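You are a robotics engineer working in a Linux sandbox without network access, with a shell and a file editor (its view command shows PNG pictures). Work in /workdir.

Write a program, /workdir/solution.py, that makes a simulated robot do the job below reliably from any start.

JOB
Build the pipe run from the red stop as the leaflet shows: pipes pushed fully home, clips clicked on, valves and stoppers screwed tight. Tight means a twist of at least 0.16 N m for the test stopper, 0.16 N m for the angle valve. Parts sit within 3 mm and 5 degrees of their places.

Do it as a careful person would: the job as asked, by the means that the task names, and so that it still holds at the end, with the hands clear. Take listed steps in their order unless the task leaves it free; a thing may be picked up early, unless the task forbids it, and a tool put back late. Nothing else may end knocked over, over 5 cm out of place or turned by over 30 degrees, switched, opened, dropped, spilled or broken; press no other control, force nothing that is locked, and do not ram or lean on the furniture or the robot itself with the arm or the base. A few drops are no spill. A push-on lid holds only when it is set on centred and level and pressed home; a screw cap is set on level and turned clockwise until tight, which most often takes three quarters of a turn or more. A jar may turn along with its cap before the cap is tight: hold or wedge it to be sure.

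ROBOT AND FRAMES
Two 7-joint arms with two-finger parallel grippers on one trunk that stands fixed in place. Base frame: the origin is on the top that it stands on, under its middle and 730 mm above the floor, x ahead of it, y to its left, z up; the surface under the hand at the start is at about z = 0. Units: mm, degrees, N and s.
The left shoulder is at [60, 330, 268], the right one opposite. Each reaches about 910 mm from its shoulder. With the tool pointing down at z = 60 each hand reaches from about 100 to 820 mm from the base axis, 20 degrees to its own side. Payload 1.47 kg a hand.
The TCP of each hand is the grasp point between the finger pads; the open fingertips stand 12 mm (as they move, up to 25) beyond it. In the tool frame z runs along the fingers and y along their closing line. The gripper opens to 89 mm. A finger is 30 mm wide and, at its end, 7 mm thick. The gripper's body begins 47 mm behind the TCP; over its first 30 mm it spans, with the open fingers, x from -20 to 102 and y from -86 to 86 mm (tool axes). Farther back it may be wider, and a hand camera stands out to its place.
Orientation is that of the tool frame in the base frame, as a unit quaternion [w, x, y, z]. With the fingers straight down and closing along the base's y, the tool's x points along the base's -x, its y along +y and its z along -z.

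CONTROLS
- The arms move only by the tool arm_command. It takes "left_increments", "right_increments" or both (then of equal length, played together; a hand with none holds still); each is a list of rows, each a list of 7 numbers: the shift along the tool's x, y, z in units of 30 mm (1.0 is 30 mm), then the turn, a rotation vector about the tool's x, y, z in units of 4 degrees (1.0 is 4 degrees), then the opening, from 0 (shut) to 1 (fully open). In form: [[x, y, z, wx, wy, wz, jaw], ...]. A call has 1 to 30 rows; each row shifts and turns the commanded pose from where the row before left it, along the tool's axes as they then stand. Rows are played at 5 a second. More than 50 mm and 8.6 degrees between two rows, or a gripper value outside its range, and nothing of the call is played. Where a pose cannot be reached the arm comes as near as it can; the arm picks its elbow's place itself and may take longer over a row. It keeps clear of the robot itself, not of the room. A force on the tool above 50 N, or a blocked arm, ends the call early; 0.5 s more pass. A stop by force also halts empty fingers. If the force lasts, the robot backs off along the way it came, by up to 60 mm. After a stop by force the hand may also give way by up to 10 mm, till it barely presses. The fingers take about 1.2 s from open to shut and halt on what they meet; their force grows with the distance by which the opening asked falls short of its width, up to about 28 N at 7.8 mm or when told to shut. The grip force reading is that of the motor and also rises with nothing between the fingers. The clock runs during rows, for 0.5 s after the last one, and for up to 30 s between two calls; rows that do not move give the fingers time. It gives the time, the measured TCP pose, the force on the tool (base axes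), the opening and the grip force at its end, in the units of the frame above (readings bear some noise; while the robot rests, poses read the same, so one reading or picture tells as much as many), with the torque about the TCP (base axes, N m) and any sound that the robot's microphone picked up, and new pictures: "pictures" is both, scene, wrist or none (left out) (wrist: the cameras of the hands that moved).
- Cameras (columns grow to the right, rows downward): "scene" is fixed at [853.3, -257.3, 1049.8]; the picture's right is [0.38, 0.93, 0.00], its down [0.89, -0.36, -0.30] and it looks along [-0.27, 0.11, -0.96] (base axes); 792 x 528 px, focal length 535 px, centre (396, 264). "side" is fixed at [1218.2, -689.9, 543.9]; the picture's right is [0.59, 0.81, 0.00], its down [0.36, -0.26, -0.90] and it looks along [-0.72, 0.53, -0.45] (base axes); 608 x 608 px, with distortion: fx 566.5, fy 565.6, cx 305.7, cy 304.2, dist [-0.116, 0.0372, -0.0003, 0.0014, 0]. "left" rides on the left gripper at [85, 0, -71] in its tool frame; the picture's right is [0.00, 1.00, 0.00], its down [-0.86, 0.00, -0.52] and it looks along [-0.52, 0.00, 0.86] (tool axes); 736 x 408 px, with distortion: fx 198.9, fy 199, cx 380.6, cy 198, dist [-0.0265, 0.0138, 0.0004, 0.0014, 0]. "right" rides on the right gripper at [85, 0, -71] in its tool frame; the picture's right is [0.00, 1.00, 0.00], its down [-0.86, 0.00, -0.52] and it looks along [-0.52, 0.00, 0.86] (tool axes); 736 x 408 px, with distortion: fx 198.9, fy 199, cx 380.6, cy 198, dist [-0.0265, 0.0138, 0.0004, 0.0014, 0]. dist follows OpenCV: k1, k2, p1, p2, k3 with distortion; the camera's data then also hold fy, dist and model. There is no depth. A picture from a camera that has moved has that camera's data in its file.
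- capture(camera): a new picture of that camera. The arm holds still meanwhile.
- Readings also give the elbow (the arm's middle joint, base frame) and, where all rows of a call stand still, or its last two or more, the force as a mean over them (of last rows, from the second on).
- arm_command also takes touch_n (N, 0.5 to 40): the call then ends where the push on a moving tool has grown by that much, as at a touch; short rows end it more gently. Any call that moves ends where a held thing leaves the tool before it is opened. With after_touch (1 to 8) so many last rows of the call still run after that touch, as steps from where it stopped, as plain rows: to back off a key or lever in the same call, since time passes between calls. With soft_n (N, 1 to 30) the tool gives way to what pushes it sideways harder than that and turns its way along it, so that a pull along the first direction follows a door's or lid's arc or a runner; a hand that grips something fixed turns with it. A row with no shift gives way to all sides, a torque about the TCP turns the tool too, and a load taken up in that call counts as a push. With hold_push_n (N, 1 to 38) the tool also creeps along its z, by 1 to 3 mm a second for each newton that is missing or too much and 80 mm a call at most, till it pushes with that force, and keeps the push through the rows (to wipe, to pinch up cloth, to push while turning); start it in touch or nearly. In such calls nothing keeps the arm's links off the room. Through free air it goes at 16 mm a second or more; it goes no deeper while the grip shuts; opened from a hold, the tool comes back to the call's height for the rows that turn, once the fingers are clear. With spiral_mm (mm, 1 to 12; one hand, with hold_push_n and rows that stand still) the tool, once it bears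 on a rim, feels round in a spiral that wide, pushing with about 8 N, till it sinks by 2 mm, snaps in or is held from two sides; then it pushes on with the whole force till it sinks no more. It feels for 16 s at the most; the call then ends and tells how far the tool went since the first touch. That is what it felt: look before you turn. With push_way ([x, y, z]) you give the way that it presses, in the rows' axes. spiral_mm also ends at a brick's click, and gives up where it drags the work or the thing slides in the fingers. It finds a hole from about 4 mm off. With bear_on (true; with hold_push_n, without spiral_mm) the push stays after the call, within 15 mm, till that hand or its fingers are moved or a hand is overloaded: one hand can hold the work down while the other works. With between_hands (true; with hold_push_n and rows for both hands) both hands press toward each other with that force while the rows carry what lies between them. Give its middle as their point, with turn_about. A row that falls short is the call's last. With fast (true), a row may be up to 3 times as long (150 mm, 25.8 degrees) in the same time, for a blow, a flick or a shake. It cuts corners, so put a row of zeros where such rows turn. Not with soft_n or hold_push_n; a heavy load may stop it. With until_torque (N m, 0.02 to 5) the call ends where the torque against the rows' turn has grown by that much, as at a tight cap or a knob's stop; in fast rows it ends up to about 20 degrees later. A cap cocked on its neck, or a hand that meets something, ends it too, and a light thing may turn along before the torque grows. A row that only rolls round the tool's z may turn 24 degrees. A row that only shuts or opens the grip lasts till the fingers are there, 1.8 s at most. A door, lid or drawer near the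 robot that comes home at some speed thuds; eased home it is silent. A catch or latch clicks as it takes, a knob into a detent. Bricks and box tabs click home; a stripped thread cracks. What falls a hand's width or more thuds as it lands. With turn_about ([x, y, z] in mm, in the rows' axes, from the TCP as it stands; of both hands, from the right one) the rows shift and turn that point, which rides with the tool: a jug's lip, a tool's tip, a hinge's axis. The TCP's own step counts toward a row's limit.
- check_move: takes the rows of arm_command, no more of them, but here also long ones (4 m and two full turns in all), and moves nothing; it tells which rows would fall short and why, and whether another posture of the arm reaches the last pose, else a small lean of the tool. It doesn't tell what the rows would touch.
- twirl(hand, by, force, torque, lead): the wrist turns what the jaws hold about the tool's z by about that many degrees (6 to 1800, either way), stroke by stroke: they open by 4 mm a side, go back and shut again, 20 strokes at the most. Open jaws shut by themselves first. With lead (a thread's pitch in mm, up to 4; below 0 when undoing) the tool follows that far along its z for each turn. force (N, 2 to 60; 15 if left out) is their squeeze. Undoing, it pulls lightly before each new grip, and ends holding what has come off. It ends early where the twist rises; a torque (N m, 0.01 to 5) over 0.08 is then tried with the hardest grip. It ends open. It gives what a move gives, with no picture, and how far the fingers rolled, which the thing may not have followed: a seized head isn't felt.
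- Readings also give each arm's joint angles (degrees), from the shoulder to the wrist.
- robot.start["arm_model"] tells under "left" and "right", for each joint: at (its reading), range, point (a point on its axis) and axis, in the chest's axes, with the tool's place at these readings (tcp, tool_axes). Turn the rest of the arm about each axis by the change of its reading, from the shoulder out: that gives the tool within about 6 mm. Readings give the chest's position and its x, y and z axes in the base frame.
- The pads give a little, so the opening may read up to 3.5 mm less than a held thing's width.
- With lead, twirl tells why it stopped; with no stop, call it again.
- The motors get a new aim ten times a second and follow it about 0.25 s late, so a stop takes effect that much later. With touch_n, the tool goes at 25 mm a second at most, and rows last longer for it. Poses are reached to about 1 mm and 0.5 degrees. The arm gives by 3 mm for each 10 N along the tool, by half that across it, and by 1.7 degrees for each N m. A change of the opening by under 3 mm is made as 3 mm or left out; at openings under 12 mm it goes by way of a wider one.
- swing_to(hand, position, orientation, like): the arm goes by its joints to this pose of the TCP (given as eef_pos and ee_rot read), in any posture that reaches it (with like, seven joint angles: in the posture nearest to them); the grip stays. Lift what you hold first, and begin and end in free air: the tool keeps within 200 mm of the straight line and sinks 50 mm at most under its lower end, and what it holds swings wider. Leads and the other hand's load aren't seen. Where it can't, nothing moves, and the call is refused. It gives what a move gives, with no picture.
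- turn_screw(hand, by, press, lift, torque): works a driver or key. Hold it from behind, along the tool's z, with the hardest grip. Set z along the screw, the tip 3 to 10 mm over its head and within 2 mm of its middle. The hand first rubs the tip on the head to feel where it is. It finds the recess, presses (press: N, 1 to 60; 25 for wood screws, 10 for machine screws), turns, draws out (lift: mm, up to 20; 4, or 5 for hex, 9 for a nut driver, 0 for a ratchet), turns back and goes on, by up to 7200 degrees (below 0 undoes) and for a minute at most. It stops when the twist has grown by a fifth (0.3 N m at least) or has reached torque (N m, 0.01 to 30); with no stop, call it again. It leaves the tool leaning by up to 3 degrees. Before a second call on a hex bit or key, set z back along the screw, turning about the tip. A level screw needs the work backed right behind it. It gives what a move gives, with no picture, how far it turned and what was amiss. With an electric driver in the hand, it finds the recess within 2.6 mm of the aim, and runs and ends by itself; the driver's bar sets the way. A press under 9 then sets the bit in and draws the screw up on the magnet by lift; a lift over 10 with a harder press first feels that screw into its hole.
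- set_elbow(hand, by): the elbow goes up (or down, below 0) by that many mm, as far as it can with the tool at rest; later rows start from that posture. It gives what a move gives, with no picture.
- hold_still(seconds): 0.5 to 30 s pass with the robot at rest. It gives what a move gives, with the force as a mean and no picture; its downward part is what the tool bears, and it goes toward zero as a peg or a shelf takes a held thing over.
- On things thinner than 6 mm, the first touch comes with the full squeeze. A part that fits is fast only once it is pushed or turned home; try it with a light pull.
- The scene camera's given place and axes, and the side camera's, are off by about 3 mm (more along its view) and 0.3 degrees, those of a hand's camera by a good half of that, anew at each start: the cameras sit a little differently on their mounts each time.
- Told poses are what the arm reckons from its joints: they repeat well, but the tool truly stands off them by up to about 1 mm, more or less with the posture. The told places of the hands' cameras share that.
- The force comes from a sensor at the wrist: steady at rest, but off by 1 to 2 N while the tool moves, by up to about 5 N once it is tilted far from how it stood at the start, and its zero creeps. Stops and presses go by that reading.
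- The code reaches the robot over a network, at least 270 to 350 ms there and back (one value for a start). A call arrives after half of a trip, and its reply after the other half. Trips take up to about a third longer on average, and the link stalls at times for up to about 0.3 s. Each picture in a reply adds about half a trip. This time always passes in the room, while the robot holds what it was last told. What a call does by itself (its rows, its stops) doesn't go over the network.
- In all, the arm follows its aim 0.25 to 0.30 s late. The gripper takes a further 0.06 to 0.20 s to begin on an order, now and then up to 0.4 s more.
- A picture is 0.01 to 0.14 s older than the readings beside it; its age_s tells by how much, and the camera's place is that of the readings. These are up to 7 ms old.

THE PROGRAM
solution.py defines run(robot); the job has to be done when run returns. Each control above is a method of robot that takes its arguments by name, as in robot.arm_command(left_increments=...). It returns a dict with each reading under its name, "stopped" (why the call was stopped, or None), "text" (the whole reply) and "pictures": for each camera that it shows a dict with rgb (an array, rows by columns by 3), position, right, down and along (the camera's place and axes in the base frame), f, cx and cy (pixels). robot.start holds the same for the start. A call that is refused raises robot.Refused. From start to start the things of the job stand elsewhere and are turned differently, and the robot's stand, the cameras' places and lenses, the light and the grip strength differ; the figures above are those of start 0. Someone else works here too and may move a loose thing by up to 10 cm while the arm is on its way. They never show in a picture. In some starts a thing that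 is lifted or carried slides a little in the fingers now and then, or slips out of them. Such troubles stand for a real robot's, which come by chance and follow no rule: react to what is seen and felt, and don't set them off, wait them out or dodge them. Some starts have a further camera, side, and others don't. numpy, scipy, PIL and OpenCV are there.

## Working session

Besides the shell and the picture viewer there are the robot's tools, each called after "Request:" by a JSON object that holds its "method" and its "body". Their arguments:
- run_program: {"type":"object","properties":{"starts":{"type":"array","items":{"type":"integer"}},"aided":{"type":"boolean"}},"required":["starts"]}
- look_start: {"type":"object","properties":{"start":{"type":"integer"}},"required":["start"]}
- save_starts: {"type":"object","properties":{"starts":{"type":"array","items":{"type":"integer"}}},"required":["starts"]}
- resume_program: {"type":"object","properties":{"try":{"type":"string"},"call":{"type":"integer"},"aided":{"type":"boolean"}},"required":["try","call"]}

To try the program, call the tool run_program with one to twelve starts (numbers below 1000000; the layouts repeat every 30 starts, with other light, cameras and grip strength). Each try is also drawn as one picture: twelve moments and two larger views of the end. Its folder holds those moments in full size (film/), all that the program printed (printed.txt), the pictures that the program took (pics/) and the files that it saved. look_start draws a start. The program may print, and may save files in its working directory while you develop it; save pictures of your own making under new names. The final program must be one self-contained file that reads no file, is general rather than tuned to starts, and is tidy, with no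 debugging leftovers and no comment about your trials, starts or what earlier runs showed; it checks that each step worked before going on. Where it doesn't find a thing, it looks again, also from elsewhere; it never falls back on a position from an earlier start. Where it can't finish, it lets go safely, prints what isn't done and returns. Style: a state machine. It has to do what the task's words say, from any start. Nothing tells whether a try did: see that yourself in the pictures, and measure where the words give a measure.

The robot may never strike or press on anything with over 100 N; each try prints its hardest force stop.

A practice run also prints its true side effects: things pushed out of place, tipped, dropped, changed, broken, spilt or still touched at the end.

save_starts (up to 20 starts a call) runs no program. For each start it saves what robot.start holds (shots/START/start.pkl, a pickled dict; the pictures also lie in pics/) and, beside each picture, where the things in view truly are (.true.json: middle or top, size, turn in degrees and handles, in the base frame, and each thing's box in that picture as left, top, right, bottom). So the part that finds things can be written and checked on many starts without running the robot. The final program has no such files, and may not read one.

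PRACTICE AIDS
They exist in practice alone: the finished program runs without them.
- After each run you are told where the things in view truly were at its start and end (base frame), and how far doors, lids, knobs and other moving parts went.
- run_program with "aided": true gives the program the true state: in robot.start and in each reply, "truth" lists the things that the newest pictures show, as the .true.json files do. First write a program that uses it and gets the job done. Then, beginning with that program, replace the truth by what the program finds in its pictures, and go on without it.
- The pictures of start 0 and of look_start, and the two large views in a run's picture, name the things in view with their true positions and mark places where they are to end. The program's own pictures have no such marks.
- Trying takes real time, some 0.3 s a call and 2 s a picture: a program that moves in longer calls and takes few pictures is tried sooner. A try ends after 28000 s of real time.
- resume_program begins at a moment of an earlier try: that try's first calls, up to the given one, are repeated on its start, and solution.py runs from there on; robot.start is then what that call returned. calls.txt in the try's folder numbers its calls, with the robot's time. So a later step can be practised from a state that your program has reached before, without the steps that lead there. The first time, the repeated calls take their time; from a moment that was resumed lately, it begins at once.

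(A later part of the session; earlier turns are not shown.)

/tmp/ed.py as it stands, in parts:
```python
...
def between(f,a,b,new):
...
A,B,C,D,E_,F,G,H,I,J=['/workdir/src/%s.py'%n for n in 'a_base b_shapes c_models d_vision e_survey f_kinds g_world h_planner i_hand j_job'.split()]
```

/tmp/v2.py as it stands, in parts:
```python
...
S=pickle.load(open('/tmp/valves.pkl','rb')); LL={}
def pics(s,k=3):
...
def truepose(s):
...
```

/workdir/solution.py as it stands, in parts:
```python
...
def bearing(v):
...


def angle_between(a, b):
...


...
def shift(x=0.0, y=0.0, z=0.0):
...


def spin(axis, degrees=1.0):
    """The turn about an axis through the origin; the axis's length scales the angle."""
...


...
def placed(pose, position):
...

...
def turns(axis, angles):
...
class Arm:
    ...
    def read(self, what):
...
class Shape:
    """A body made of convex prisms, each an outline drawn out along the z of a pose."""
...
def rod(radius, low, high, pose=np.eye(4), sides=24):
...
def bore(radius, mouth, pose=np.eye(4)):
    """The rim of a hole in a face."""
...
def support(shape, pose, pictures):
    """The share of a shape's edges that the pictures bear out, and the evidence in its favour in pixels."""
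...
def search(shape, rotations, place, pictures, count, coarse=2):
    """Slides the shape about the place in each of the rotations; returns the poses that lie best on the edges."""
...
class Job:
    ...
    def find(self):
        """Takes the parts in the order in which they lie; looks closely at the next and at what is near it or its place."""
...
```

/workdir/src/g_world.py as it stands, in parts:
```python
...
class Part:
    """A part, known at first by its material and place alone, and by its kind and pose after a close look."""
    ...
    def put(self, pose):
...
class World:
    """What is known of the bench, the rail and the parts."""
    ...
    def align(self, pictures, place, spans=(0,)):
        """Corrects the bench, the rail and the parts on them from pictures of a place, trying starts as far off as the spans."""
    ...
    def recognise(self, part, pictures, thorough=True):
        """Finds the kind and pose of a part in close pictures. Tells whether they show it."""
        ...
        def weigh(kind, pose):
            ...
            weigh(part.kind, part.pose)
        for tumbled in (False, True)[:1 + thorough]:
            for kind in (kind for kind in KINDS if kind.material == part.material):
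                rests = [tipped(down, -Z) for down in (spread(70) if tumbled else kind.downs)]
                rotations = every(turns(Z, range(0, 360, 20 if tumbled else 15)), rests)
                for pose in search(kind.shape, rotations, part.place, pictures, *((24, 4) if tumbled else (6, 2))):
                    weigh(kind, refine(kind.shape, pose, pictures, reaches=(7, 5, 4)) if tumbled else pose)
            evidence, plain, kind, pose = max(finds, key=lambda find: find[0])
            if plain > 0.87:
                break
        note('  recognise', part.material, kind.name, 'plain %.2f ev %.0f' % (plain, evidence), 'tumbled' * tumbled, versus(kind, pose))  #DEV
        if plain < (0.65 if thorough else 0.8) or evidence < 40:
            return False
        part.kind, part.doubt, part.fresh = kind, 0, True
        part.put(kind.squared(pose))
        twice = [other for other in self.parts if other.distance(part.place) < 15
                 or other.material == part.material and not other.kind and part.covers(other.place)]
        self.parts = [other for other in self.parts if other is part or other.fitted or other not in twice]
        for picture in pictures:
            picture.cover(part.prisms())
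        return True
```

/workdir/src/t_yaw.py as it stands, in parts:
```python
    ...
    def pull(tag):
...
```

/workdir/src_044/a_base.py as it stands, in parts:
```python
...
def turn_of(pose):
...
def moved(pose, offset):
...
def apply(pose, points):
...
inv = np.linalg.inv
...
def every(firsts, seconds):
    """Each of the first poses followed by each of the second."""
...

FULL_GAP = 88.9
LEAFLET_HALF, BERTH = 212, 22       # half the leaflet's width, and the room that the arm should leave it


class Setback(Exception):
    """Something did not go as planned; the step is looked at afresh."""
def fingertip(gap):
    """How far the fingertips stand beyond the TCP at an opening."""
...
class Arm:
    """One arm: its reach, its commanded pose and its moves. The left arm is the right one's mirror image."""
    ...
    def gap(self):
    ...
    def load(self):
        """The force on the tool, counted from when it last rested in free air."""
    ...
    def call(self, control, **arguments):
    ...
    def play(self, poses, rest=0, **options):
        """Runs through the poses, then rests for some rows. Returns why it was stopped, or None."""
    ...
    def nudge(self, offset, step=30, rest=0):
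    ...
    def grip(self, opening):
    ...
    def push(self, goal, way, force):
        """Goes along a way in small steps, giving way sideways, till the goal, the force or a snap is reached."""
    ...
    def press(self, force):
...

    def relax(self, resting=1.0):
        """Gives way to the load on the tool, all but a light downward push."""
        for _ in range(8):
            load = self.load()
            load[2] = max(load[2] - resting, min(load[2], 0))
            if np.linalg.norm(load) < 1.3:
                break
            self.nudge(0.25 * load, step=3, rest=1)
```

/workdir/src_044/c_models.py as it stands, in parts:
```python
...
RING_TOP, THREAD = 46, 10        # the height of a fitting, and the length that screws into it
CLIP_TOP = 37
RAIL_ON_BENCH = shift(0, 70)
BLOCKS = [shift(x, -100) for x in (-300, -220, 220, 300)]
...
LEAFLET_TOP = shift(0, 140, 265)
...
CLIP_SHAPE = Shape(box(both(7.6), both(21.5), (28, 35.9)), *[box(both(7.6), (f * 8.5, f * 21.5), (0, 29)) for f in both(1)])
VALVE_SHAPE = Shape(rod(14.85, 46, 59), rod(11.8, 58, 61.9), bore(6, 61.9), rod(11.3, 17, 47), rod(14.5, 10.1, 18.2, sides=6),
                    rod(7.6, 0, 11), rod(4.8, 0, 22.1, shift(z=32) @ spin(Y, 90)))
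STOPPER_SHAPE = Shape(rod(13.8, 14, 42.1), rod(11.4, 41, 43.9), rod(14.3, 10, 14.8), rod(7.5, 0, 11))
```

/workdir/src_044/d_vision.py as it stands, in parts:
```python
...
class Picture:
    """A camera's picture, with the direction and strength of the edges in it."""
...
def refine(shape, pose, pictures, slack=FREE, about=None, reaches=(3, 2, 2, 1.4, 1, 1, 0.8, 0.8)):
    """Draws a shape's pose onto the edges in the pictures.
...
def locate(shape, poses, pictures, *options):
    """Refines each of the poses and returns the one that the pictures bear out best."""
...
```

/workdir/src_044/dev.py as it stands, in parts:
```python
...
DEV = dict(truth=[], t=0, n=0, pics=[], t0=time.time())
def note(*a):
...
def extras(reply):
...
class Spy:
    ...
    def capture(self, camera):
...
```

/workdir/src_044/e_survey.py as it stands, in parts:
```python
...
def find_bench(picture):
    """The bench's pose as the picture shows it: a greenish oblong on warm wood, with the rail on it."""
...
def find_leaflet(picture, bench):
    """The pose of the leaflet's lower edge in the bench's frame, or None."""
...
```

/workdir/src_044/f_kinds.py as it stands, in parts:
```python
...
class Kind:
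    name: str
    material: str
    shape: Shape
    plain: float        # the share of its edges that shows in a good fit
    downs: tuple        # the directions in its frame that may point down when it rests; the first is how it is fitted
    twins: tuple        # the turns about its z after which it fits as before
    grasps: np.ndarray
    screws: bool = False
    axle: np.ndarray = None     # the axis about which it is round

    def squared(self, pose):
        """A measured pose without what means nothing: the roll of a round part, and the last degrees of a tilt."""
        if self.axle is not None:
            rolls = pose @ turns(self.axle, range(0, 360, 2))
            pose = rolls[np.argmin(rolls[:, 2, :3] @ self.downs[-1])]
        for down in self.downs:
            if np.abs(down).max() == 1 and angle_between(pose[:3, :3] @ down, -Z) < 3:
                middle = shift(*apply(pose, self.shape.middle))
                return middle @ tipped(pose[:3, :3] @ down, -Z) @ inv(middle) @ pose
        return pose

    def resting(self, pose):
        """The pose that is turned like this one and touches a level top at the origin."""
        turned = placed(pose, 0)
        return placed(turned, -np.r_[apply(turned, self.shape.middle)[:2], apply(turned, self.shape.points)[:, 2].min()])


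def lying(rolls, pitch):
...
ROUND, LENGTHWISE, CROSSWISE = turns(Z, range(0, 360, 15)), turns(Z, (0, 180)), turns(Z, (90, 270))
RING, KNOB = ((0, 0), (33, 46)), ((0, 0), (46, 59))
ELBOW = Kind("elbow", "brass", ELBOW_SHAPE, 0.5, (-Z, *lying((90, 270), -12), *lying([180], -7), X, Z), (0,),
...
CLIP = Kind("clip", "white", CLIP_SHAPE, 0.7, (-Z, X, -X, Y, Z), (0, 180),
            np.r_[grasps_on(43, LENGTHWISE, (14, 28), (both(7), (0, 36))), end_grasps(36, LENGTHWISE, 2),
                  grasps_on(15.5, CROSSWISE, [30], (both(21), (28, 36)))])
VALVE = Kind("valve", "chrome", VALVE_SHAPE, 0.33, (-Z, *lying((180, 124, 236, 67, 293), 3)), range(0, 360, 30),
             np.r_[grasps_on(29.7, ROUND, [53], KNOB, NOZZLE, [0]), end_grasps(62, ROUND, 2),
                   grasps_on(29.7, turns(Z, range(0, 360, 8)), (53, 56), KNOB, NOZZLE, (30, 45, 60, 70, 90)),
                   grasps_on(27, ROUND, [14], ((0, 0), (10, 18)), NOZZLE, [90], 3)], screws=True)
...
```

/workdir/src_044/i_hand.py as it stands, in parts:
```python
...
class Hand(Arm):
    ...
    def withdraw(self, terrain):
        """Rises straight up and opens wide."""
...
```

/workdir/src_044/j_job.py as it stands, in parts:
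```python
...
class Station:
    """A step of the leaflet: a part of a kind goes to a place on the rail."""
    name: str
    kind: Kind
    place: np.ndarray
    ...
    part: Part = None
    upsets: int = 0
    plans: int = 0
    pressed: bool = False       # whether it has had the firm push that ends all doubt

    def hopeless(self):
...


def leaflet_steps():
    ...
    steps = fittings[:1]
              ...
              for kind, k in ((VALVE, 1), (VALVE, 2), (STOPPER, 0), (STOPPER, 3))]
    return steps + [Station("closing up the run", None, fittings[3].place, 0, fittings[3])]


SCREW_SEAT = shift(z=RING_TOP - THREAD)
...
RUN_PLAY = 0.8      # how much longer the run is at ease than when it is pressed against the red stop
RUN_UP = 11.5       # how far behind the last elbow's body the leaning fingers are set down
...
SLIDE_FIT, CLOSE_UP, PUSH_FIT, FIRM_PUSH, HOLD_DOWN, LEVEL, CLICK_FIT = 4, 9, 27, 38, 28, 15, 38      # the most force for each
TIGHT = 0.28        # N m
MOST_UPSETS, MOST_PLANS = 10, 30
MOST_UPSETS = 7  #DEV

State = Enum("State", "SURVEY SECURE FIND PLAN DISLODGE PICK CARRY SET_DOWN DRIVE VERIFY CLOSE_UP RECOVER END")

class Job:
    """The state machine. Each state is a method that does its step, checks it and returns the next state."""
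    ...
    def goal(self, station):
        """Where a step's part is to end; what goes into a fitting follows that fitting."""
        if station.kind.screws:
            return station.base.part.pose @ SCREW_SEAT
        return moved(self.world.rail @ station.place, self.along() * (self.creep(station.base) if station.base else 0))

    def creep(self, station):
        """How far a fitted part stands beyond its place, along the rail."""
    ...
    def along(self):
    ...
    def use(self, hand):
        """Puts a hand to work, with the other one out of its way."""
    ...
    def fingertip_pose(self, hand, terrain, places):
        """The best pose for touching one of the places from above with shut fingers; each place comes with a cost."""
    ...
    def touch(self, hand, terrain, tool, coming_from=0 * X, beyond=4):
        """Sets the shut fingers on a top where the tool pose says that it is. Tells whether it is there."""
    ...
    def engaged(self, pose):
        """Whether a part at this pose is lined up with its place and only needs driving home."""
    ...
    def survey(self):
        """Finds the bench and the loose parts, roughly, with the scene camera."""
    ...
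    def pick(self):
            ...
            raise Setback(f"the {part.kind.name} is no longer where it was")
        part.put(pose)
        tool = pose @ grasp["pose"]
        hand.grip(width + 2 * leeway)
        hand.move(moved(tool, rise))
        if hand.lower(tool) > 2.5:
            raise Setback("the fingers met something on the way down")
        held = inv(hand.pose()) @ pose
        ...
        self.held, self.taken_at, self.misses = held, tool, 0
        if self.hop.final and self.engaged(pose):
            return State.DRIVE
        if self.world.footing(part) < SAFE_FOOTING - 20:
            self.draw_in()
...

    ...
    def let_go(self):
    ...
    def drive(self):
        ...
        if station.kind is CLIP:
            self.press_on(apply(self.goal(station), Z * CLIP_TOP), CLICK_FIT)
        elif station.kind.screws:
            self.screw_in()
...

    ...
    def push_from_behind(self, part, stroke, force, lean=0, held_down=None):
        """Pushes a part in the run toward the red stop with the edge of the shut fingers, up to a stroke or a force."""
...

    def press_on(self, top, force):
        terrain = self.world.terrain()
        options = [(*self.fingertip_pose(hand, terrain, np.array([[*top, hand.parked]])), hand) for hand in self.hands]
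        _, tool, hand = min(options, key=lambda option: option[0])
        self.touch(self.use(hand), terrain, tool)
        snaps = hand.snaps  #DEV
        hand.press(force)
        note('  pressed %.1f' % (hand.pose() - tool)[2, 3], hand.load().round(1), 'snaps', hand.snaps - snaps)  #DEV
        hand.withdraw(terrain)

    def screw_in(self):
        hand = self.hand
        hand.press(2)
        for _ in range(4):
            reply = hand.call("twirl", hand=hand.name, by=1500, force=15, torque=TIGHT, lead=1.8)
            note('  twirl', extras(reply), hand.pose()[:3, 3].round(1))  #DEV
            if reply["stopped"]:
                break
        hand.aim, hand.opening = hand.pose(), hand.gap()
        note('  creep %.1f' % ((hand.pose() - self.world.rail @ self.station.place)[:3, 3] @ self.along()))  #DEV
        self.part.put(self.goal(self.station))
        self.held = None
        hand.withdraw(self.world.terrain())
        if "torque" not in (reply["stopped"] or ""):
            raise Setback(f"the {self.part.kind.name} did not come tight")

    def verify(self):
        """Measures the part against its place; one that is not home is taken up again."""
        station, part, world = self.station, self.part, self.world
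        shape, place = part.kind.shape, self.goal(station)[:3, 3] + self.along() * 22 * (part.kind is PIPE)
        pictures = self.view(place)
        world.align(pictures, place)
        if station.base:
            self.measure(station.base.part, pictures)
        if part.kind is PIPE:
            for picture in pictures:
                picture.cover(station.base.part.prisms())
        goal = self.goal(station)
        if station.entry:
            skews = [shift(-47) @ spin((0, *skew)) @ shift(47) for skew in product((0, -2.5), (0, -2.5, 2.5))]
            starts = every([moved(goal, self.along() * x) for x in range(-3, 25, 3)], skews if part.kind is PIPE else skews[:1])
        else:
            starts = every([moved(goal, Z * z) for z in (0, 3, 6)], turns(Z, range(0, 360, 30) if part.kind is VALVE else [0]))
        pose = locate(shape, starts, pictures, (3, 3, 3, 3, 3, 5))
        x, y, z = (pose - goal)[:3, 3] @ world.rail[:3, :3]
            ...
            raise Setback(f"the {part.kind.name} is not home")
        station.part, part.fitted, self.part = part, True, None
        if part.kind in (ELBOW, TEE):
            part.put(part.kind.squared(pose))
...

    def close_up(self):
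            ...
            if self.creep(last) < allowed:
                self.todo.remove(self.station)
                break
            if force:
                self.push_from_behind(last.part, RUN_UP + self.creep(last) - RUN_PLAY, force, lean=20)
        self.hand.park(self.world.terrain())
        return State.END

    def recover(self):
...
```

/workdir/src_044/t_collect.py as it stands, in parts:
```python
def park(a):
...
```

```bash
cd /workdir; export OMP_NUM_THREADS=1 OPENBLAS_NUM_THREADS=1; cp /tmp/final_044.py solution.py; cat /tmp/ed.py; python - <<'EOF'
def sub(p,a,b):
    s=open(p).read(); assert s.count(a)==1,(p,a,s.count(a)); open(p,'w').write(s.replace(a,b))
sub('src/c_models.py','''VALVE_SHAPE = Shape(rod(14.85, 46, 59), rod(11.8, 58, 61.9), bore(6, 61.9), rod(11.3, 17, 47), rod(14.5, 10.1, 18.2, sides=6),
                    rod(7.6, 0, 11), rod(4.8, 0, 22.1, shift(z=32) @ spin(Y, 90)))''','''OUTLET = shift(z=30.7) @ spin(Y, 90)
VALVE_SHAPE = Shape(rod(15.05, 46.7, 58.8), rod(12, 58, 61.9), bore(5.1, 61.9), rod(11.3, 17, 47), rod(14.35, 10, 17.7, sides=6),
                    rod(7.6, 0, 11), rod(5.35, 0, 21.95, OUTLET), bore(3.8, 21.95, OUTLET))''')
sub('src/f_kinds.py','VALVE_SHAPE, 0.33,','VALVE_SHAPE, 0.4,')
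sub('src/g_world.py','''            if plain > 0.87:
                break
''','''            if plain > 0.87:
                break
        if kind is VALVE:       # all but its outlet looks the same after each sixth of a turn
            for turned in pose @ SIXTHS:
                weigh(kind, turned)
            evidence, plain, kind, pose = max(finds, key=lambda find: find[0])
''')
sub('src/f_kinds.py','''RING, KNOB =''','''SIXTHS = turns(Z, range(0, 360, 60))
RING, KNOB =''')
EOF
cat > /tmp/v8.py <<'EOF'
import sys,time; sys.path.insert(0,'/tmp')
from v2 import *
import re
wrap=lambda a:(a+180)%360-180
os.chdir('/tmp')
mode=sys.argv[1]
def world(s):
    L=LL[s['run']]; tb=[t['centre'] for e in L[:s['n']] for t in e['truth'] if 'board' in t['name']][-1]
    w=World(); w.bench=placed(spin(Z,90),(*tb[:2],0)); w.rail=w.bench@RAIL_ON_BENCH; return w
if mode in('up','lie'):
    Q=[s for s in S if s['what']=='recognise' and s['state'].startswith('FIND valve') and (s['t']['tilt']<10)==(mode=='up')]
    for s in Q[::1 if mode=='up' else 2]:
        P=pics(s); w=world(s); part=Part('chrome',s['c']+(3,-4,0)); w.parts=[part]; w.align(P,s['c']); ok=w.recognise(part,P)
        old=float(re.search(r'plain (\S+)',s['line'])[1])
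        if not ok: print(s['run'],s['n'],'NONE',old,flush=True); continue
        x=open('log.txt').read().split('\n')
        pl=support(VALVE_SHAPE,part.pose,pics(s))[0]/VALVE.plain
        print(s['run'],s['n'],old,'%.2f'%pl,'%.1f'%np.linalg.norm(part.place-s['t']['centre']),'%.1f'%np.linalg.norm(s['c']-s['t']['centre']),'%.1f'%(wrap(bearing(part.pose[:3,0])-s['t']['yaw']+90) if mode=='up' else angle_between(part.pose[:3,2],Z)-s['t']['tilt']),flush=True)
EOF
time (python /tmp/v8.py up > /tmp/up.out & python /tmp/v8.py lie > /tmp/lie.out; wait); python - <<'EOF'
import numpy as np
np.set_printoptions(precision=2,suppress=True)
for m in('up','lie'):
    L=[l.split() for l in open(f'/tmp/{m}.out')]; print(m,len(L),[l for l in L if 'NONE' in l]); A=np.array([l[2:] for l in L if 'NONE' not in l],float)
    g=np.abs(A[:,4])<20; print(' old plain,new plain,err new,err old,angle: mean',A[g].mean(0),'sd',A[g].std(0),'min',A[g].min(0),'max',A[g].max(0),'bad',[L[i] for i in np.flatnonzero(~g)])
EOF
```

```text
def sub(f,a,b,n=1):
    s=open(f).read(); assert s.count(a)>=1,(f,a); assert n!=1 or s.count(a)==1,(f,a,s.count(a)); open(f,'w').write(s.replace(a,b))
def between(f,a,b,new):
    s=open(f).read(); i=s.index(a); j=s.index(b,i) if b else len(s); open(f,'w').write(s[:i]+new+s[j:])
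A,B,C,D,E_,F,G,H,I,J=['/workdir/src/%s.py'%n for n in 'a_base b_shapes c_models d_vision e_survey f_kinds g_world h_planner i_hand j_job'.split()]
up 71 []
 old plain,new plain,err new,err old,angle: mean [0.97 0.97 1.4  1.9  0.03] sd [0.09 0.1  0.46 1.75 1.04] min [ 0.69  0.7   0.4   0.   -3.  ] max [1.16 1.16 2.7  7.9  2.1 ] bad [['040_start110', '132', '0.87', '0.43', '4.2', '1.4', '98.4']]
lie 45 []
 old plain,new plain,err new,err old,angle: mean [ 1.02  0.83  1.15  1.4  -0.01] sd [0.09 0.08 0.63 1.33 0.66] min [ 0.88  0.69  0.4   0.   -1.3 ] max [1.22 1.07 3.6  6.8  2.2 ] bad []
real	3m29.221s
user	5m22.975s
sys	0m1.084s
```

```bash
cd /workdir; export OMP_NUM_THREADS=1 OPENBLAS_NUM_THREADS=1; sed -i 's/VALVE_SHAPE, 0.4,/VALVE_SHAPE, 0.34,/' src/f_kinds.py; grep -B2 -A1 "#132 " runs/040_start110/log.txt | cut -c1-150; cat > /tmp/v9.py <<'EOF'
import sys; sys.path.insert(0,'/tmp')
from v2 import *
wrap=lambda a:(a+180)%360-180
rows=[]; rng=np.random.default_rng(0)
for i,s in enumerate(S):
    if s['what']!='verify': continue
    if sys.argv[1]=='in':
        inh=[q for q in S[:i] if q['run']==s['run'] and q['what']=='in'][-1]
        P=pics(inh,1); e=LL[s['run']][inh['n']-1]; T=truepose(inh); tool=e['pose']; pads=tool@shift(z=fingertip(e['gap'])-9)
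        T=placed(T,(*tool[:2,3],T[2,3])); res=[]
        for off in (-3,3):
            fit=refine(VALVE_SHAPE,T@spin(Z,off),P,(0.6,0.4,0.6,0.7,1,15),pads); res.append(turn_of(inv(T)@fit)[2])
        rows.append((abs(wrap(inh['t']['yaw']-90-bearing(tool[:3,0]))),*res,support(VALVE_SHAPE,fit,P)[0]))
    else:
        P=pics(s); T=truepose(s); G=moved(T,(1,-1,0))@spin(Z,rng.uniform(-4,4))
        pose=locate(VALVE_SHAPE,every([moved(G,Z*z) for z in (0,3,6)],turns(Z,range(0,360,30))),P,(3,3,3,3,3,15))
        rows.append((0,wrap(bearing(pose[:3,0])-bearing(T[:3,0])),(pose-T)[2,3],support(VALVE_SHAPE,pose,P)[0]))
R=np.array(rows); np.set_printoptions(precision=2)
for a in range(0,181,30):
    r=R[np.abs(R[:,0]-a)<15]
    if len(r): print(sys.argv[1],a,len(r),r[:,1:].mean(0),r[:,1:].std(0),np.abs(r[:,1:3]).max(0),r[:,3].min())
if sys.argv[1]!='in': print(np.sort(R[:,1]).round(1))
EOF
time (python /tmp/v9.py in & python /tmp/v9.py ver; wait)
```

```text
  landed 1.1 [-0.1  0.   1.2] [-0.1 -0.4]
FIND valve on tee 1 @2195/3069
  recognise chrome valve plain 0.87 ev 308 tumbled #132 at [ 632. -243.   46.] err [-1.   0.8  0. ] tilt 1/0
PLAN valve on tee 1 @2206/3085
in 0 6 [0.44 1.63 0.37] [0.3  0.39 0.03] [0.79 2.27] 0.31970131218790937
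in 30 13 [-0.94  0.99  0.36] [1.57 1.31 0.03] [3.13 3.07] 0.3157948350275946
in 60 12 [-0.71  0.16  0.35] [1.1  1.19 0.03] [2.42 1.87] 0.3121695384023496
in 90 14 [0.39 1.63 0.36] [1.9  2.67 0.05] [5.18 9.53] 0.2439723669917647
in 120 5 [-5.03 -1.8   0.37] [3.46 3.   0.01] [10.31  5.65] 0.3559180603076242
in 150 11 [-3.04 -0.74  0.31] [1.84 2.12 0.04] [6.76 5.74] 0.24699404137516603
in 180 6 [-5.16 -2.35  0.37] [4.05 2.87 0.03] [10.21  7.32] 0.3171871007114362
ver 0 67 [-1.88  1.17  0.38] [22.59  0.42  0.06] [119.12   2.15] 0.22683780468099857
[-119.1 -116.7   -2.7   -2.3   -1.8   -1.5   -1.5   -1.5   -1.4   -1.2   -1.1   -1.1   -1.1   -1.    -0.9   -0.9   -0.8   -0.7   -0.5   -0.4   -0.4   -0.3   -0.3   -0.3   -0.3   -0.3   -0.3   -0.3   -0.2   -0.1   -0.1   -0.1   -0.     0.     0.1
    0.1    0.1    0.1    0.1    0.2    0.2    0.3    0.3    0.3    0.3    0.4    0.4    0.4    0.5    0.6    0.6    0.6    0.7    0.8    0.8    0.9    0.9    0.9    0.9    1.1    1.2    1.3    1.8    1.8    1.9   55.9   58.6]
real	1m16.034s
user	1m21.462s
sys	0m0.377s
```

```bash
cd /workdir; export OMP_NUM_THREADS=1 OPENBLAS_NUM_THREADS=1; python - <<'EOF'
exec(open('/tmp/ed.py').read())
sub(C,'''CLIP_TOP = 37
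''','''CLIP_TOP, PITCH = 37, 1.8
OUTLET_TURN = -90       # the valves' outlets point square to the rail, to the bench's front
CATCH = 12              # a thread catches after this much turning, and is tight whole turns later
''')
sub(F,'''    twins: tuple        # the turns about its z after which it fits as before''','''    twins: tuple        # the turns about its z with which it may be set into its place''')
sub(F,'''lying((180, 124, 236, 67, 293), 3)), range(0, 360, 30),''','''lying((180, 124, 236, 67, 293), 3)), (OUTLET_TURN + CATCH,),''')
sub(A,'''    def relax(self, resting=1.0):''','''    def held_fast(self):
        """Whether the held part resists a light pull."""
        self.push(moved(self.pose(), 3 * Z), Z, 3)
        return self.load()[2] < -3

    def twirl(self, by, force, torque):
        """Turns the held part along its thread until something stops it. Returns what did, or None."""
        for _ in range(4):
            reply = self.call("twirl", hand=self.name, by=by, force=force, torque=torque, lead=float(np.sign(by) * PITCH))
            note('  twirl', extras(reply), self.pose()[:3, 3].round(1), self.gap())  #DEV
            if reply["stopped"]:
                break
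        self.aim, self.opening = self.pose(), self.gap()
        return reply["stopped"]

    def relax(self, resting=1.0):''')
sub(C,'CLIP_TOP, PITCH = 37, 1.8','CLIP_TOP = 37')
sub(A,'''FULL_GAP = 88.9
''','''FULL_GAP = 88.9
PITCH = 1.8                         # of the threads
''')
sub(J,'''    plans: int = 0
''','''    plans: int = 0
    retakes: int = 0            # how often a part that stood in its thread was taken up again
''')
sub(J,'''Station("closing up the run",''','''Station("closing up the run and checking the clips",''')
sub(J,'''TIGHT = 0.28        # N m
MOST_UPSETS, MOST_PLANS = 10, 30''','''TIGHT = 0.28        # N m
MOST_UPSETS, MOST_PLANS, MOST_RETAKES = 10, 30, 5''')
sub(J,'''State = Enum("State", "SURVEY SECURE FIND PLAN DISLODGE PICK CARRY SET_DOWN DRIVE VERIFY CLOSE_UP RECOVER END")''',
'''State = Enum("State", "SURVEY SECURE FIND PLAN DISLODGE PICK CARRY SET_DOWN DRIVE VERIFY UNSCREW CLOSE_UP PRESS_CLIPS RECOVER END")''')
sub(J,'''            return station.base.part.pose @ SCREW_SEAT
''','''            return placed(self.world.rail, (station.base.part.pose @ SCREW_SEAT)[:3, 3])
''')
sub(J,'''        return False

    # States''','''        return False

    def askew(self, pose):
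        """Whether the part is a valve that is screwed in, at this pose, with its outlet not as the leaflet shows it."""
        error = inv(self.goal(self.station) @ spin(Z, OUTLET_TURN)) @ pose
        return self.part.kind is VALVE and error[2, 3] < 2.5 and abs(bearing(error[:3, 0])) > 4.5

    # States''')
sub(J,'''        if self.hop.final and self.engaged(pose):
            return State.DRIVE
''','''        if self.hop.final and self.engaged(pose) and (not part.kind.screws or hand.held_fast()):
            return State.UNSCREW if self.askew(pose) else State.DRIVE
''')
sub(J,'''            self.press_on(apply(self.goal(station), Z * CLIP_TOP), CLICK_FIT)
        elif''','''            clicked, station.pressed = self.click_on(station) or station.pressed, True
            if not clicked:
                raise Setback("no click was heard")
        elif''')
between(J,'''    def press_on(self, top, force):''','''    def verify(self):''','''    def press_on(self, top, force):
        """Presses on a part's top with the shut fingers. Tells whether it clicked."""
        terrain = self.world.terrain()
        options = [(*self.fingertip_pose(hand, terrain, np.array([[*top, hand.parked]])), hand) for hand in self.hands]
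        cost, tool, hand = min(options, key=lambda option: option[0])
        if np.isinf(cost):
            raise Setback("there is no room to press")
        snaps = hand.snaps
        self.touch(self.use(hand), terrain, tool)
        hand.press(force)
        note('  pressed %.1f' % (hand.pose() - tool)[2, 3], hand.load().round(1), 'snaps', hand.snaps - snaps, hand.name, 'cost %.1f yaw %.0f' % (cost, bearing(tool[:3, 0])))  #DEV
        hand.withdraw(terrain)
        return hand.snaps > snaps

    def click_on(self, station):
        return self.press_on(apply(self.goal(station), Z * CLIP_TOP), CLICK_FIT)

    def screw_in(self):
        """Starts the thread slowly, so that it catches where it is expected to, and then turns the part tight."""
        hand = self.hand
        hand.press(2)
        hand.play(hand.aim @ turns(Z, range(2, 2 * CATCH + 1, 2)), until_torque=0.15)
        note('  started', hand.load().round(1), hand.read('moment'), extras(hand.readings))  #DEV
        stopped = hand.twirl(1500, force=15, torque=TIGHT)
        note('  creep %.1f' % ((hand.pose() - self.world.rail @ self.station.place)[:3, 3] @ self.along()))  #DEV
        self.part.put(self.goal(self.station) @ spin(Z, OUTLET_TURN))
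        self.held = None
        hand.withdraw(self.world.terrain())
        if "torque" not in (stopped or ""):
            raise Setback(f"the {self.part.kind.name} did not come tight")

    def unscrew(self):
        """Undoes a valve and leaves it standing in its hole, to be set in afresh."""
        self.hand.relax(resting=0)
        self.hand.twirl(-1500, force=30, torque=0.7)
        self.hand.grip(0)
        self.hand.press(1)
        self.let_go()
        return State.VERIFY

''')
sub(J,'''turns(Z, range(0, 360, 30) if part.kind is VALVE else [0]))
        pose = locate(shape, starts, pictures, (3, 3, 3, 3, 3, 5))''','''turns(Z, range(0, 360, 15) if part.kind is VALVE else [0]))
        pose = locate(shape, starts, pictures, (3, 3, 3, 3, 3, 15 if part.kind is VALVE else 5))''')
sub(J,'''        part.put(pose)
        short =''','''        part.put(pose)
        if part.kind.screws and self.engaged(pose) and (z > 2.5 or self.askew(pose)) and station.retakes < MOST_RETAKES:
            print(f"{station.name}: " + ("the outlet points the wrong way" if z < 2.5 else "it is not screwed in"))
            station.retakes += 1
            return State.PLAN
        short =''')
sub(J,'''        station.part, part.fitted, self.part = part, True, None
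''','''        if self.askew(pose):
            print(f"Not done: the outlet of the {station.name} does not point as the leaflet shows")
        station.part, part.fitted, self.part = part, True, None
''')
sub(J,'''                self.todo.remove(self.station)
                break
            if force:
                self.push_from_behind(last.part, RUN_UP + self.creep(last) - RUN_PLAY, force, lean=20)
        self.hand.park(self.world.terrain())
        return State.END
''','''                return State.PRESS_CLIPS
            if force:
                self.push_from_behind(last.part, RUN_UP + self.creep(last) - RUN_PLAY, force, lean=20)
        self.hand.park(self.world.terrain())
        return State.END

    def press_clips(self):
        """Work on a fitting can pry a clip loose without a sound, so each is pressed home once more."""
        for station in self.stations:
            if station.kind is CLIP and self.click_on(station):
                print(f"{station.name}: it had come loose and is clicked on again")
        self.hand.park(self.world.terrain())
        self.todo.remove(self.station)
        return State.END
''')
EOF
cat > src/t_redo.py <<'EOF'
class Shim(Spy):
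    pass
def run(robot):
    readings = dict(robot.start)
    name = min(('left', 'right'), key=lambda n: readings[n + '_eef_pos'][2])
    hand = Arm.__new__(Arm)
    hand.robot, hand.name, hand.readings, hand.snaps = robot, name, readings, 0
    hand.aim = hand.pose(); hand.opening = 0; hand.unloaded = np.zeros(3)
    hand.twirl(1500, 15, 0.28); hand.nudge(60 * Z); hand.grip(FULL_GAP)
    spy = Shim(robot); spy.start = dict(readings)
    spy.start['pictures'] = {n: robot.capture(camera=n)['pictures'][n] for n in ('left', 'right')}
    job = Job(spy); w = job.world
    w.bench = shift(535.3, -22) @ spin(Z, 90); w.rail = shift(465.6, -23) @ spin(Z, 90); w.leaflet = inv(w.bench) @ shift(345, -22) @ spin(Z, 93)
    w.leaflet = find_leaflet(Picture(robot.capture(camera='scene')['pictures']['scene']), w.bench) if False else shift(0, 200)
    for h in job.hands: h.hurdle = w.bench @ w.leaflet @ LEAFLET_TOP
    for st in job.stations[:10]:
        st.part = Part(st.kind.material, None, kind=st.kind, fitted=True); st.part.put(w.rail @ st.place); w.parts.append(st.part); job.todo.remove(st)
    job.part = Part('chrome', None, kind=VALVE); job.part.put(job.goal(job.station)); w.parts.append(job.part)
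    job.survey()
    job.survey, first = job.verify, job.survey
    def once():
        job.survey = first
        return State.VERIFY
    job.survey = once
    job.run()
EOF
sed -i 's/w.leaflet = find_leaflet.*/w.leaflet = LEAF/' src/t_redo.py
python - <<'EOF'
import sys; sys.path.insert(0,'/workdir')
from dv import *
import json
f=sorted(glob.glob('/workdir/runs/040_start121/pics/*scene.png'),key=lambda f:int(os.path.basename(f).split('_')[0]))[1 if len(glob.glob('/workdir/runs/040_start121/pics/000_scene.png')) else 0]
d=json.load(open(f[:-3]+'json')); d['rgb']=np.ascontiguousarray(cv2.imread(f)[:,:,::-1]); p=Picture(d); b=find_bench(p); L=find_leaflet(p,b); print(f,L[:3,3],bearing(L[:3,0]))
s=open('/workdir/src/t_redo.py').read(); open('/workdir/src/t_redo.py','w').write('LEAF = shift(%.1f, %.1f) @ spin(Z, %.1f)\n'%(L[0,3],L[1,3],bearing(L[:3,0]))+s)
EOF
./mk src/t_redo.py; (cd /tmp; timeout 1500 python /tmp/s20.py > /tmp/s20.out 2>&1 &)
```

```text
/workdir/runs/040_start121/pics/009_scene.png [  5. 223.   0.] 3.0127875041833407
```

Request:
{"method": "resume_program", "body": {"try": "040_start121", "call": 1028, "aided": true}}

```text
start 121: the program ran to its end; ended at 4562 s after 940 calls; force stops 0; side effects: none; picture: runs/057_start121/film.png
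truly, at the start (base frame, mm): brass elbow middle [388.0, -320.0, 35.0], turned -129.0 degrees; copper pipe middle [560.0, -155.0, 27.0], turned 90.0 degrees; brass tee middle [609.0, -393.0, 35.0], turned 14.0 degrees; copper pipe middle [560.0, -20.0, 27.0], turned 90.0 degrees; brass tee middle [684.0, 224.0, 35.0], turned 72.0 degrees; copper pipe middle [560.0, 115.0, 27.0], turned 90.0 degrees; brass elbow middle [398.0, 259.0, 35.0], turned -71.0 degrees; pipe clip middle [697.0, -86.0, 20.0], turned -72.0 degrees; pipe clip middle [644.0, 131.0, 20.0], turned 122.0 degrees; pipe clip middle [516.0, 272.0, 20.0], turned 43.0 degrees; test stopper middle [658.0, -278.0, 26.0], turned 117.0 degrees; angle valve middle [698.0, -152.0, 25.0], turned 23.0 degrees; angle valve middle [524.0, 356.0, 25.0], turned 72.0 degrees; test stopper middle [671.0, -10.0, 26.0], turned 33.0 degrees; leaflet middle [222.0, -22.0, 133.0], turned 93.0 degrees; mounting rail middle [465.0, -20.0, 23.0], turned 90.0 degrees
truly, at the end (base frame, mm): brass elbow middle [466.0, -207.0, 39.0], turned 91.0 degrees; copper pipe middle [466.0, -153.0, 36.0], turned 90.0 degrees; brass tee middle [466.0, -94.0, 39.0], turned 90.0 degrees; copper pipe middle [466.0, -34.0, 36.0], turned -90.0 degrees; brass tee middle [466.0, 26.0, 39.0], turned 90.0 degrees; copper pipe middle [466.0, 86.0, 36.0], turned -90.0 degrees; brass elbow middle [466.0, 140.0, 39.0], turned -89.0 degrees; pipe clip middle [466.0, -153.0, 34.0], turned -90.0 degrees; pipe clip middle [466.0, -33.0, 34.0], turned 90.0 degrees; pipe clip middle [466.0, 87.0, 34.0], turned 89.0 degrees; test stopper middle [466.0, -213.0, 74.0], turned -117.0 degrees; angle valve middle [469.0, -93.0, 83.0], turned 98.0 degrees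; angle valve middle [463.0, 27.0, 83.0], turned -110.0 degrees; test stopper middle [466.0, 145.0, 74.0], turned 171.0 degrees; kitchen scale middle [200.0, 820.0, 39.0], turned 0.0 degrees
truly, parts that move: kitchen scale tare button slides from 0 (shut) to 2 (open) mm: -0 at the start, -0 to -0 on the way, -0 at the end
valve on tee 1: the outlet points the wrong way
valve on tee 1: it is not screwed in
valve on tee 1: the outlet points the wrong way
valve on tee 1: it is not screwed in
valve on tee 1: the outlet points the wrong way
valve on tee 1: the valve is not home
Not done: the outlet of the valve on tee 1 does not point as the leaflet shows
valve on tee 2: the outlet points the wrong way
valve on tee 2: it is not screwed in
valve on tee 2: the outlet points the wrong way
valve on tee 2: it is not screwed in
valve on tee 2: the outlet points the wrong way
valve on tee 2: the valve is not home
Not done: the outlet of the valve on tee 2 does not point as the leaflet shows
clip 3: it had come loose and is clicked on again
The pipe run is built.
```

```bash
cd /workdir; d=$(ls -d runs/*/ | tail -1); echo $d; grep -v "in hand\|target moved\|part moved" $d/log.txt | cut -c1-190 | head -130; tail -5 /tmp/s20.out | cut -c1-200
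```

```text
runs/057_start121/
  twirl fingers rolled: 1076.0 | strokes: 8 | stopped: the twist at the wrist rose to the torque asked for [465.8 -93.1 122.1] 44.8
  parts ch(465 -90) bl(670 -8) bl(657 -277) ch(533 347) ch(428 -81) ch?(703 -422)
SURVEY valve on tee 1 @1725/1974
VERIFY valve on tee 1 @1725/1974
  measure tee [-69.4   0.   16.2] #3 at [466. -93.  40.] err [0.4 0.4 0.8] tilt 0/0
  verify plain 1.29 [-0.  -0.1  1.1] [ -0.2  -0.1 -15.7] #3 at [467. -89.  85.] err [0.4 0.6 1.9] tilt 0/0
PLAN valve on tee 1 @1739/1990
  hop valve left cost 1.8 final True width 30 lean 0 -> 0 [ 0.  0. 69.] to [466. -93.  53.]
PICK valve on tee 1 @1739/1991
  hover plain 0.94 [ 0.3 -1.  -0. ] leeway 6.0 #4 at [467. -90.  85.] err [ 0.4 -0.1  1.7] tilt 0/0
  gap 29.6 [ 0.1 -0.2  0. ] 28.3
UNSCREW valve on tee 1 @1769/2017
  twirl fingers rolled: -890.0 | strokes: 6 [465.4 -93.7 128.1] 44.8
  twirl fingers rolled: -340.0 | strokes: 3 | stopped: it has come off its thread and is still held [467.3 -92.9 134.4] 29.6
VERIFY valve on tee 1 @1894/2190
  measure tee [-69.8   0.8  16.2] #7 at [465. -93.  40.] err [0.1 0.2 0.7] tilt 0/0
  verify plain 1.15 [ 0.1 -0.4  5.9] [  0.2  -0.1 132.3] #7 at [463. -95.  90.] err [ 0.9 -0.   0.5] tilt 0/0
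PLAN valve on tee 1 @1908/2205
  hop valve right cost 1.9 final True width 30 lean 0 -> 0 [ 0.  0. 69.] to [465. -93.  53.]
PICK valve on tee 1 @1908/2205
  hover plain 0.98 [-0.2 -0.   0. ] leeway 6.0 #8 at [463. -95.  90.] err [1.  0.4 1.4] tilt 0/0
  gap 29.6 [0.5 0.5 0.5] 27.9
CARRY valve on tee 1 @1939/2231
  measure tee [-68.6   0.3  16.2] #9 at [466. -92.  40.] err [1.1 0.9 1.5] tilt 0/0
SET_DOWN valve on tee 1 @1948/2243
  landed 7.5 [0.2 0.5 1.5] [-0.1 -0.7]
DRIVE valve on tee 1 @1953/2249
  started [1.6 0.5 4.7] [-0.15  0.03  0.04] 
  twirl fingers rolled: 1046.0 | strokes: 8 | stopped: the twist at the wrist rose to the torque asked for [465.8 -93.2 124.1] 44.8
  creep 1.1
VERIFY valve on tee 1 @2035/2368
  measure tee [-69.6   0.2  16.2] #12 at [466. -93.  40.] err [1.1 0.2 0.9] tilt 0/0
  verify plain 1.14 [-0.  -0.1  0.8] [ -0.2  -0.1 -75.8] #12 at [469. -92.  85.] err [0.4 0.9 1.7] tilt 0/0
PLAN valve on tee 1 @2046/2383
  hop valve left cost 1.8 final True width 30 lean 0 -> 0 [ 0.  0. 69.] to [466. -93.  53.]
PICK valve on tee 1 @2046/2383
  hover plain 0.96 [-0.1  0.1  0. ] leeway 6.0 #13 at [469. -93.  83.] err [0.1 0.4 0.1] tilt 0/0
  gap 29.6 [0.  0.1 0.5] 27.7
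UNSCREW valve on tee 1 @2077/2409
  twirl fingers rolled: -950.0 | strokes: 6 [464.8 -92.9 125.5] 44.4
  twirl fingers rolled: -340.0 | strokes: 3 | stopped: it has come off its thread and is still held [465.7 -93.  132.3] 29.6
VERIFY valve on tee 1 @2205/2605
  measure tee [-70.5   0.9  16.1] #16 at [465. -94.  40.] err [-0.2 -0.7  0.5] tilt 0/0
  verify plain 1.17 [ 0.2 -0.5  6. ] [  0.    0.2 132.6] #16 at [463. -96.  89.] err [0.6 0.1 0.4] tilt 0/0
PLAN valve on tee 1 @2218/2621
  hop valve right cost 2.0 final True width 30 lean 0 -> 0 [ 0.  0. 69.] to [465. -94.  53.]
PICK valve on tee 1 @2218/2621
  hover plain 0.95 [-0.1 -0.3  0. ] leeway 6.0 #17 at [463. -95.  90.] err [0.6 0.7 1.3] tilt 0/0
  gap 29.6 [-0.1 -0.1  0.1] 27.5
CARRY valve on tee 1 @2247/2648
  measure tee [-69.1   0.3  16.2] #18 at [466. -92.  40.] err [0.9 0.7 1.5] tilt 0/0
SET_DOWN valve on tee 1 @2256/2662
  landed 7.3 [-0.2  0.1  1.4] [-0.2  0.2]
DRIVE valve on tee 1 @2262/2670
  started [0.5 0.2 1. ] [0.06 0.15 0.06] 
  twirl fingers rolled: 1045.0 | strokes: 8 | stopped: the twist at the wrist rose to the torque asked for [466.  -92.6 123.5] 44.8
  creep 1.5
VERIFY valve on tee 1 @2343/2784
  measure tee [-69.2   0.1  16.2] #21 at [466. -92.  40.] err [0.9 0.7 1.2] tilt 0/0
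  verify plain 1.14 [ 0.1 -0.1  0.6] [ -0.1  -0.  -75.9] #21 at [469. -92.  85.] err [0.2 0.5 1.8] tilt 0/0
PLAN valve on tee 1 @2354/2798
  hop valve right cost 2.4 final True width 30 lean 0 -> 0 [ 0.  0. 69.] to [466. -92.  53.]
PICK valve on tee 1 @2354/2798
  hover plain 0.97 [-0.1  0.2  0. ] leeway 6.0 #22 at [469. -91.  85.] err [-0.1  0.5  1.7] tilt 0/0
  gap 29.6 [-0.3  0.1  0.5] 27.5
UNSCREW valve on tee 1 @2377/2819
  twirl fingers rolled: -810.0 | strokes: 6 [465.6 -92.7 126.3] 44.8
  twirl fingers rolled: -449.0 | strokes: 5 | stopped: it turns too hard, or the strokes slip, at about 0.57 N m [466.1 -91.6 128. ] 44.8
VERIFY valve on tee 1 @2516/3008
  measure tee [-68.4   0.1  16.3] #25 at [466. -92.  41.] err [1.  0.4 1.5] tilt 0/0
  verify plain 1.22 [ 0.1 -0.1  5.9] [-0.1  0.1 23. ] #25 at [465. -88.  90.] err [0.6 0.5 1.4] tilt 0/0
SETBACK the valve is not home @2527/3021
RECOVER valve on tee 1 @2527/3021
SURVEY valve on tee 1 @2538/3030
  parts ch(464 -88) bl(671 -8) bl(658 -277) ch(535 346) ch(427 -77) ch?(704 -422)
SECURE valve on tee 1 @2538/3032
FIND valve on tee 1 @2538/3032
  recognise chrome valve plain 1.18 ev 695  #28 at [464. -89.  90.] err [ 0.1 -0.2  0.6] tilt 0/0
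  recognise chrome valve plain 0.28 ev -23  #28 at [450. -80.  43.] err [-13.7   8.6 -46.2] tilt 102/0
  recognise chrome valve plain 0.61 ev 27 tumbled #31 at [456. -71.  30.] err [ -8.4  18.2 -58.7] tilt 94/0
PLAN valve on tee 1 @2569/3068
  hop valve right cost 2.8 final True width 30 lean 0 -> 0 [ 0.  0. 65.] to [466. -91.  53.]
PICK valve on tee 1 @2569/3069
  hover plain 1.00 [-0.   0.3 -0. ] leeway 6.0 #32 at [464. -88.  90.] err [0.2 0.6 1.1] tilt 0/0
  gap 30.0 [ 0.3 -0.5  0. ] 27.9
CARRY valve on tee 1 @2603/3100
  measure tee [-69.4   0.6  16.3] #33 at [465. -92.  41.] err [0.5 0.  1.6] tilt 0/0
SET_DOWN valve on tee 1 @2609/3110
  landed 5.9 [-0.2 -0.4  1.4] [0.3 0. ]
DRIVE valve on tee 1 @2615/3119
  started [-0.1 -0.8  3.8] [0.05 0.21 0.05] 
  twirl fingers rolled: 930.0 | strokes: 6 [464.9 -91.2 120.5] 44.8
  twirl fingers rolled: 132.0 | strokes: 3 | stopped: the twist at the wrist rose to the torque asked for [465.6 -91.4 119.3] 44.8
  creep 2.2
VERIFY valve on tee 1 @2712/3238
  measure tee [-69.1  -0.2  16.4] #36 at [466. -92.  40.] err [1.1 0.9 1.5] tilt 0/0
  verify plain 1.08 [-0.1 -0.1  0.3] [ -0.1  -0.  -79.2] #36 at [470. -92.  85.] err [0.5 0.3 1.7] tilt 0/0
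FIND valve on tee 2 @2724/3253
  recognise chrome valve plain 0.84 ev 225 tumbled #39 at [524. 354.  26.] err [ 0.4 -0.   0.9] tilt 88/87
PLAN valve on tee 2 @2750/3281
  hop valve left cost 13.3 final False width 30 lean 28 -> 60 [-6. 16. 63.] to [636. 198.  16.]
PICK valve on tee 2 @2750/3282
  hover plain 1.16 [-0.1  1.1  0. ] leeway 6.0 #40 at [525. 354.  26.] err [ 0.7 -0.2  0.6] tilt 88/87
  gap 30.0 [ 0.1 -0.2 -0.3] 27.8
CARRY valve on tee 2 @2774/3301
SET_DOWN valve on tee 2 @2786/3315
  landed 0.9 [-0.1  0.1  1.6] [0.3 0.3]
FIND valve on tee 2 @2800/3331
  recognise chrome valve plain 1.26 ev 675  #44 at [633. 200.  47.] err [0.5 0.3 0.8] tilt 0/0
PLAN valve on tee 2 @2814/3346
  hop valve left cost 1.8 final True width 30 lean 0 -> 0 [ 0.  0. 69.] to [466.  25.  52.]
PICK valve on tee 2 @2814/3346
  hover plain 0.98 [0.2 0.1 0. ] leeway 6.0 #45 at [633. 201.  47.] err [0.6 0.5 1.1] tilt 0/0
  gap 29.6 [-0.1  0.2  0.3] 27.9
  drawn in 18 [-37.  -0.  -0.] [-0.4 -0.6 -0.6]
CARRY valve on tee 2 @2835/3365
  glide off 16 [-0.  0. -0.]
  measure tee [50.9 -0.  16. ] #46 at [465.  27.  40.] err [0.4 0.  0.7] tilt 0/0
SET_DOWN valve on tee 2 @2847/3381
  landed 6.4 [-0.3  0.1  1. ] [0.3 0.2]
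DRIVE valve on tee 2 @2853/3389
  started [-0.6  0.4  3.7] [ 0.03 -0.12  0.04] 
  twirl fingers rolled: 970.0 | strokes: 6 [466.6  28.6 123.5] 44.8
  twirl fingers rolled: 93.0 | strokes: 3 | stopped: the twist at the wrist rose to the torque asked for [466.4  29.  123. ] 44.8
  creep 4.1
VERIFY valve on tee 2 @2950/3538
  measure tee [51.7  0.7 16.1] #49 at [465.  28.  40.] err [0.  0.2 0.6] tilt 0/0
  verify plain 1.22 [-0.3 -0.4  0.5] [ -0.2   0.1 -74.6] #49 at [469.  29.  84.] err [ 0.6 -0.1  1. ] tilt 0/0
PLAN valve on tee 2 @2962/3553
  hop valve right cost 1.8 final True width 30 lean 0 -> 0 [ 0.  0. 69.] to [465.  28.  53.]
```

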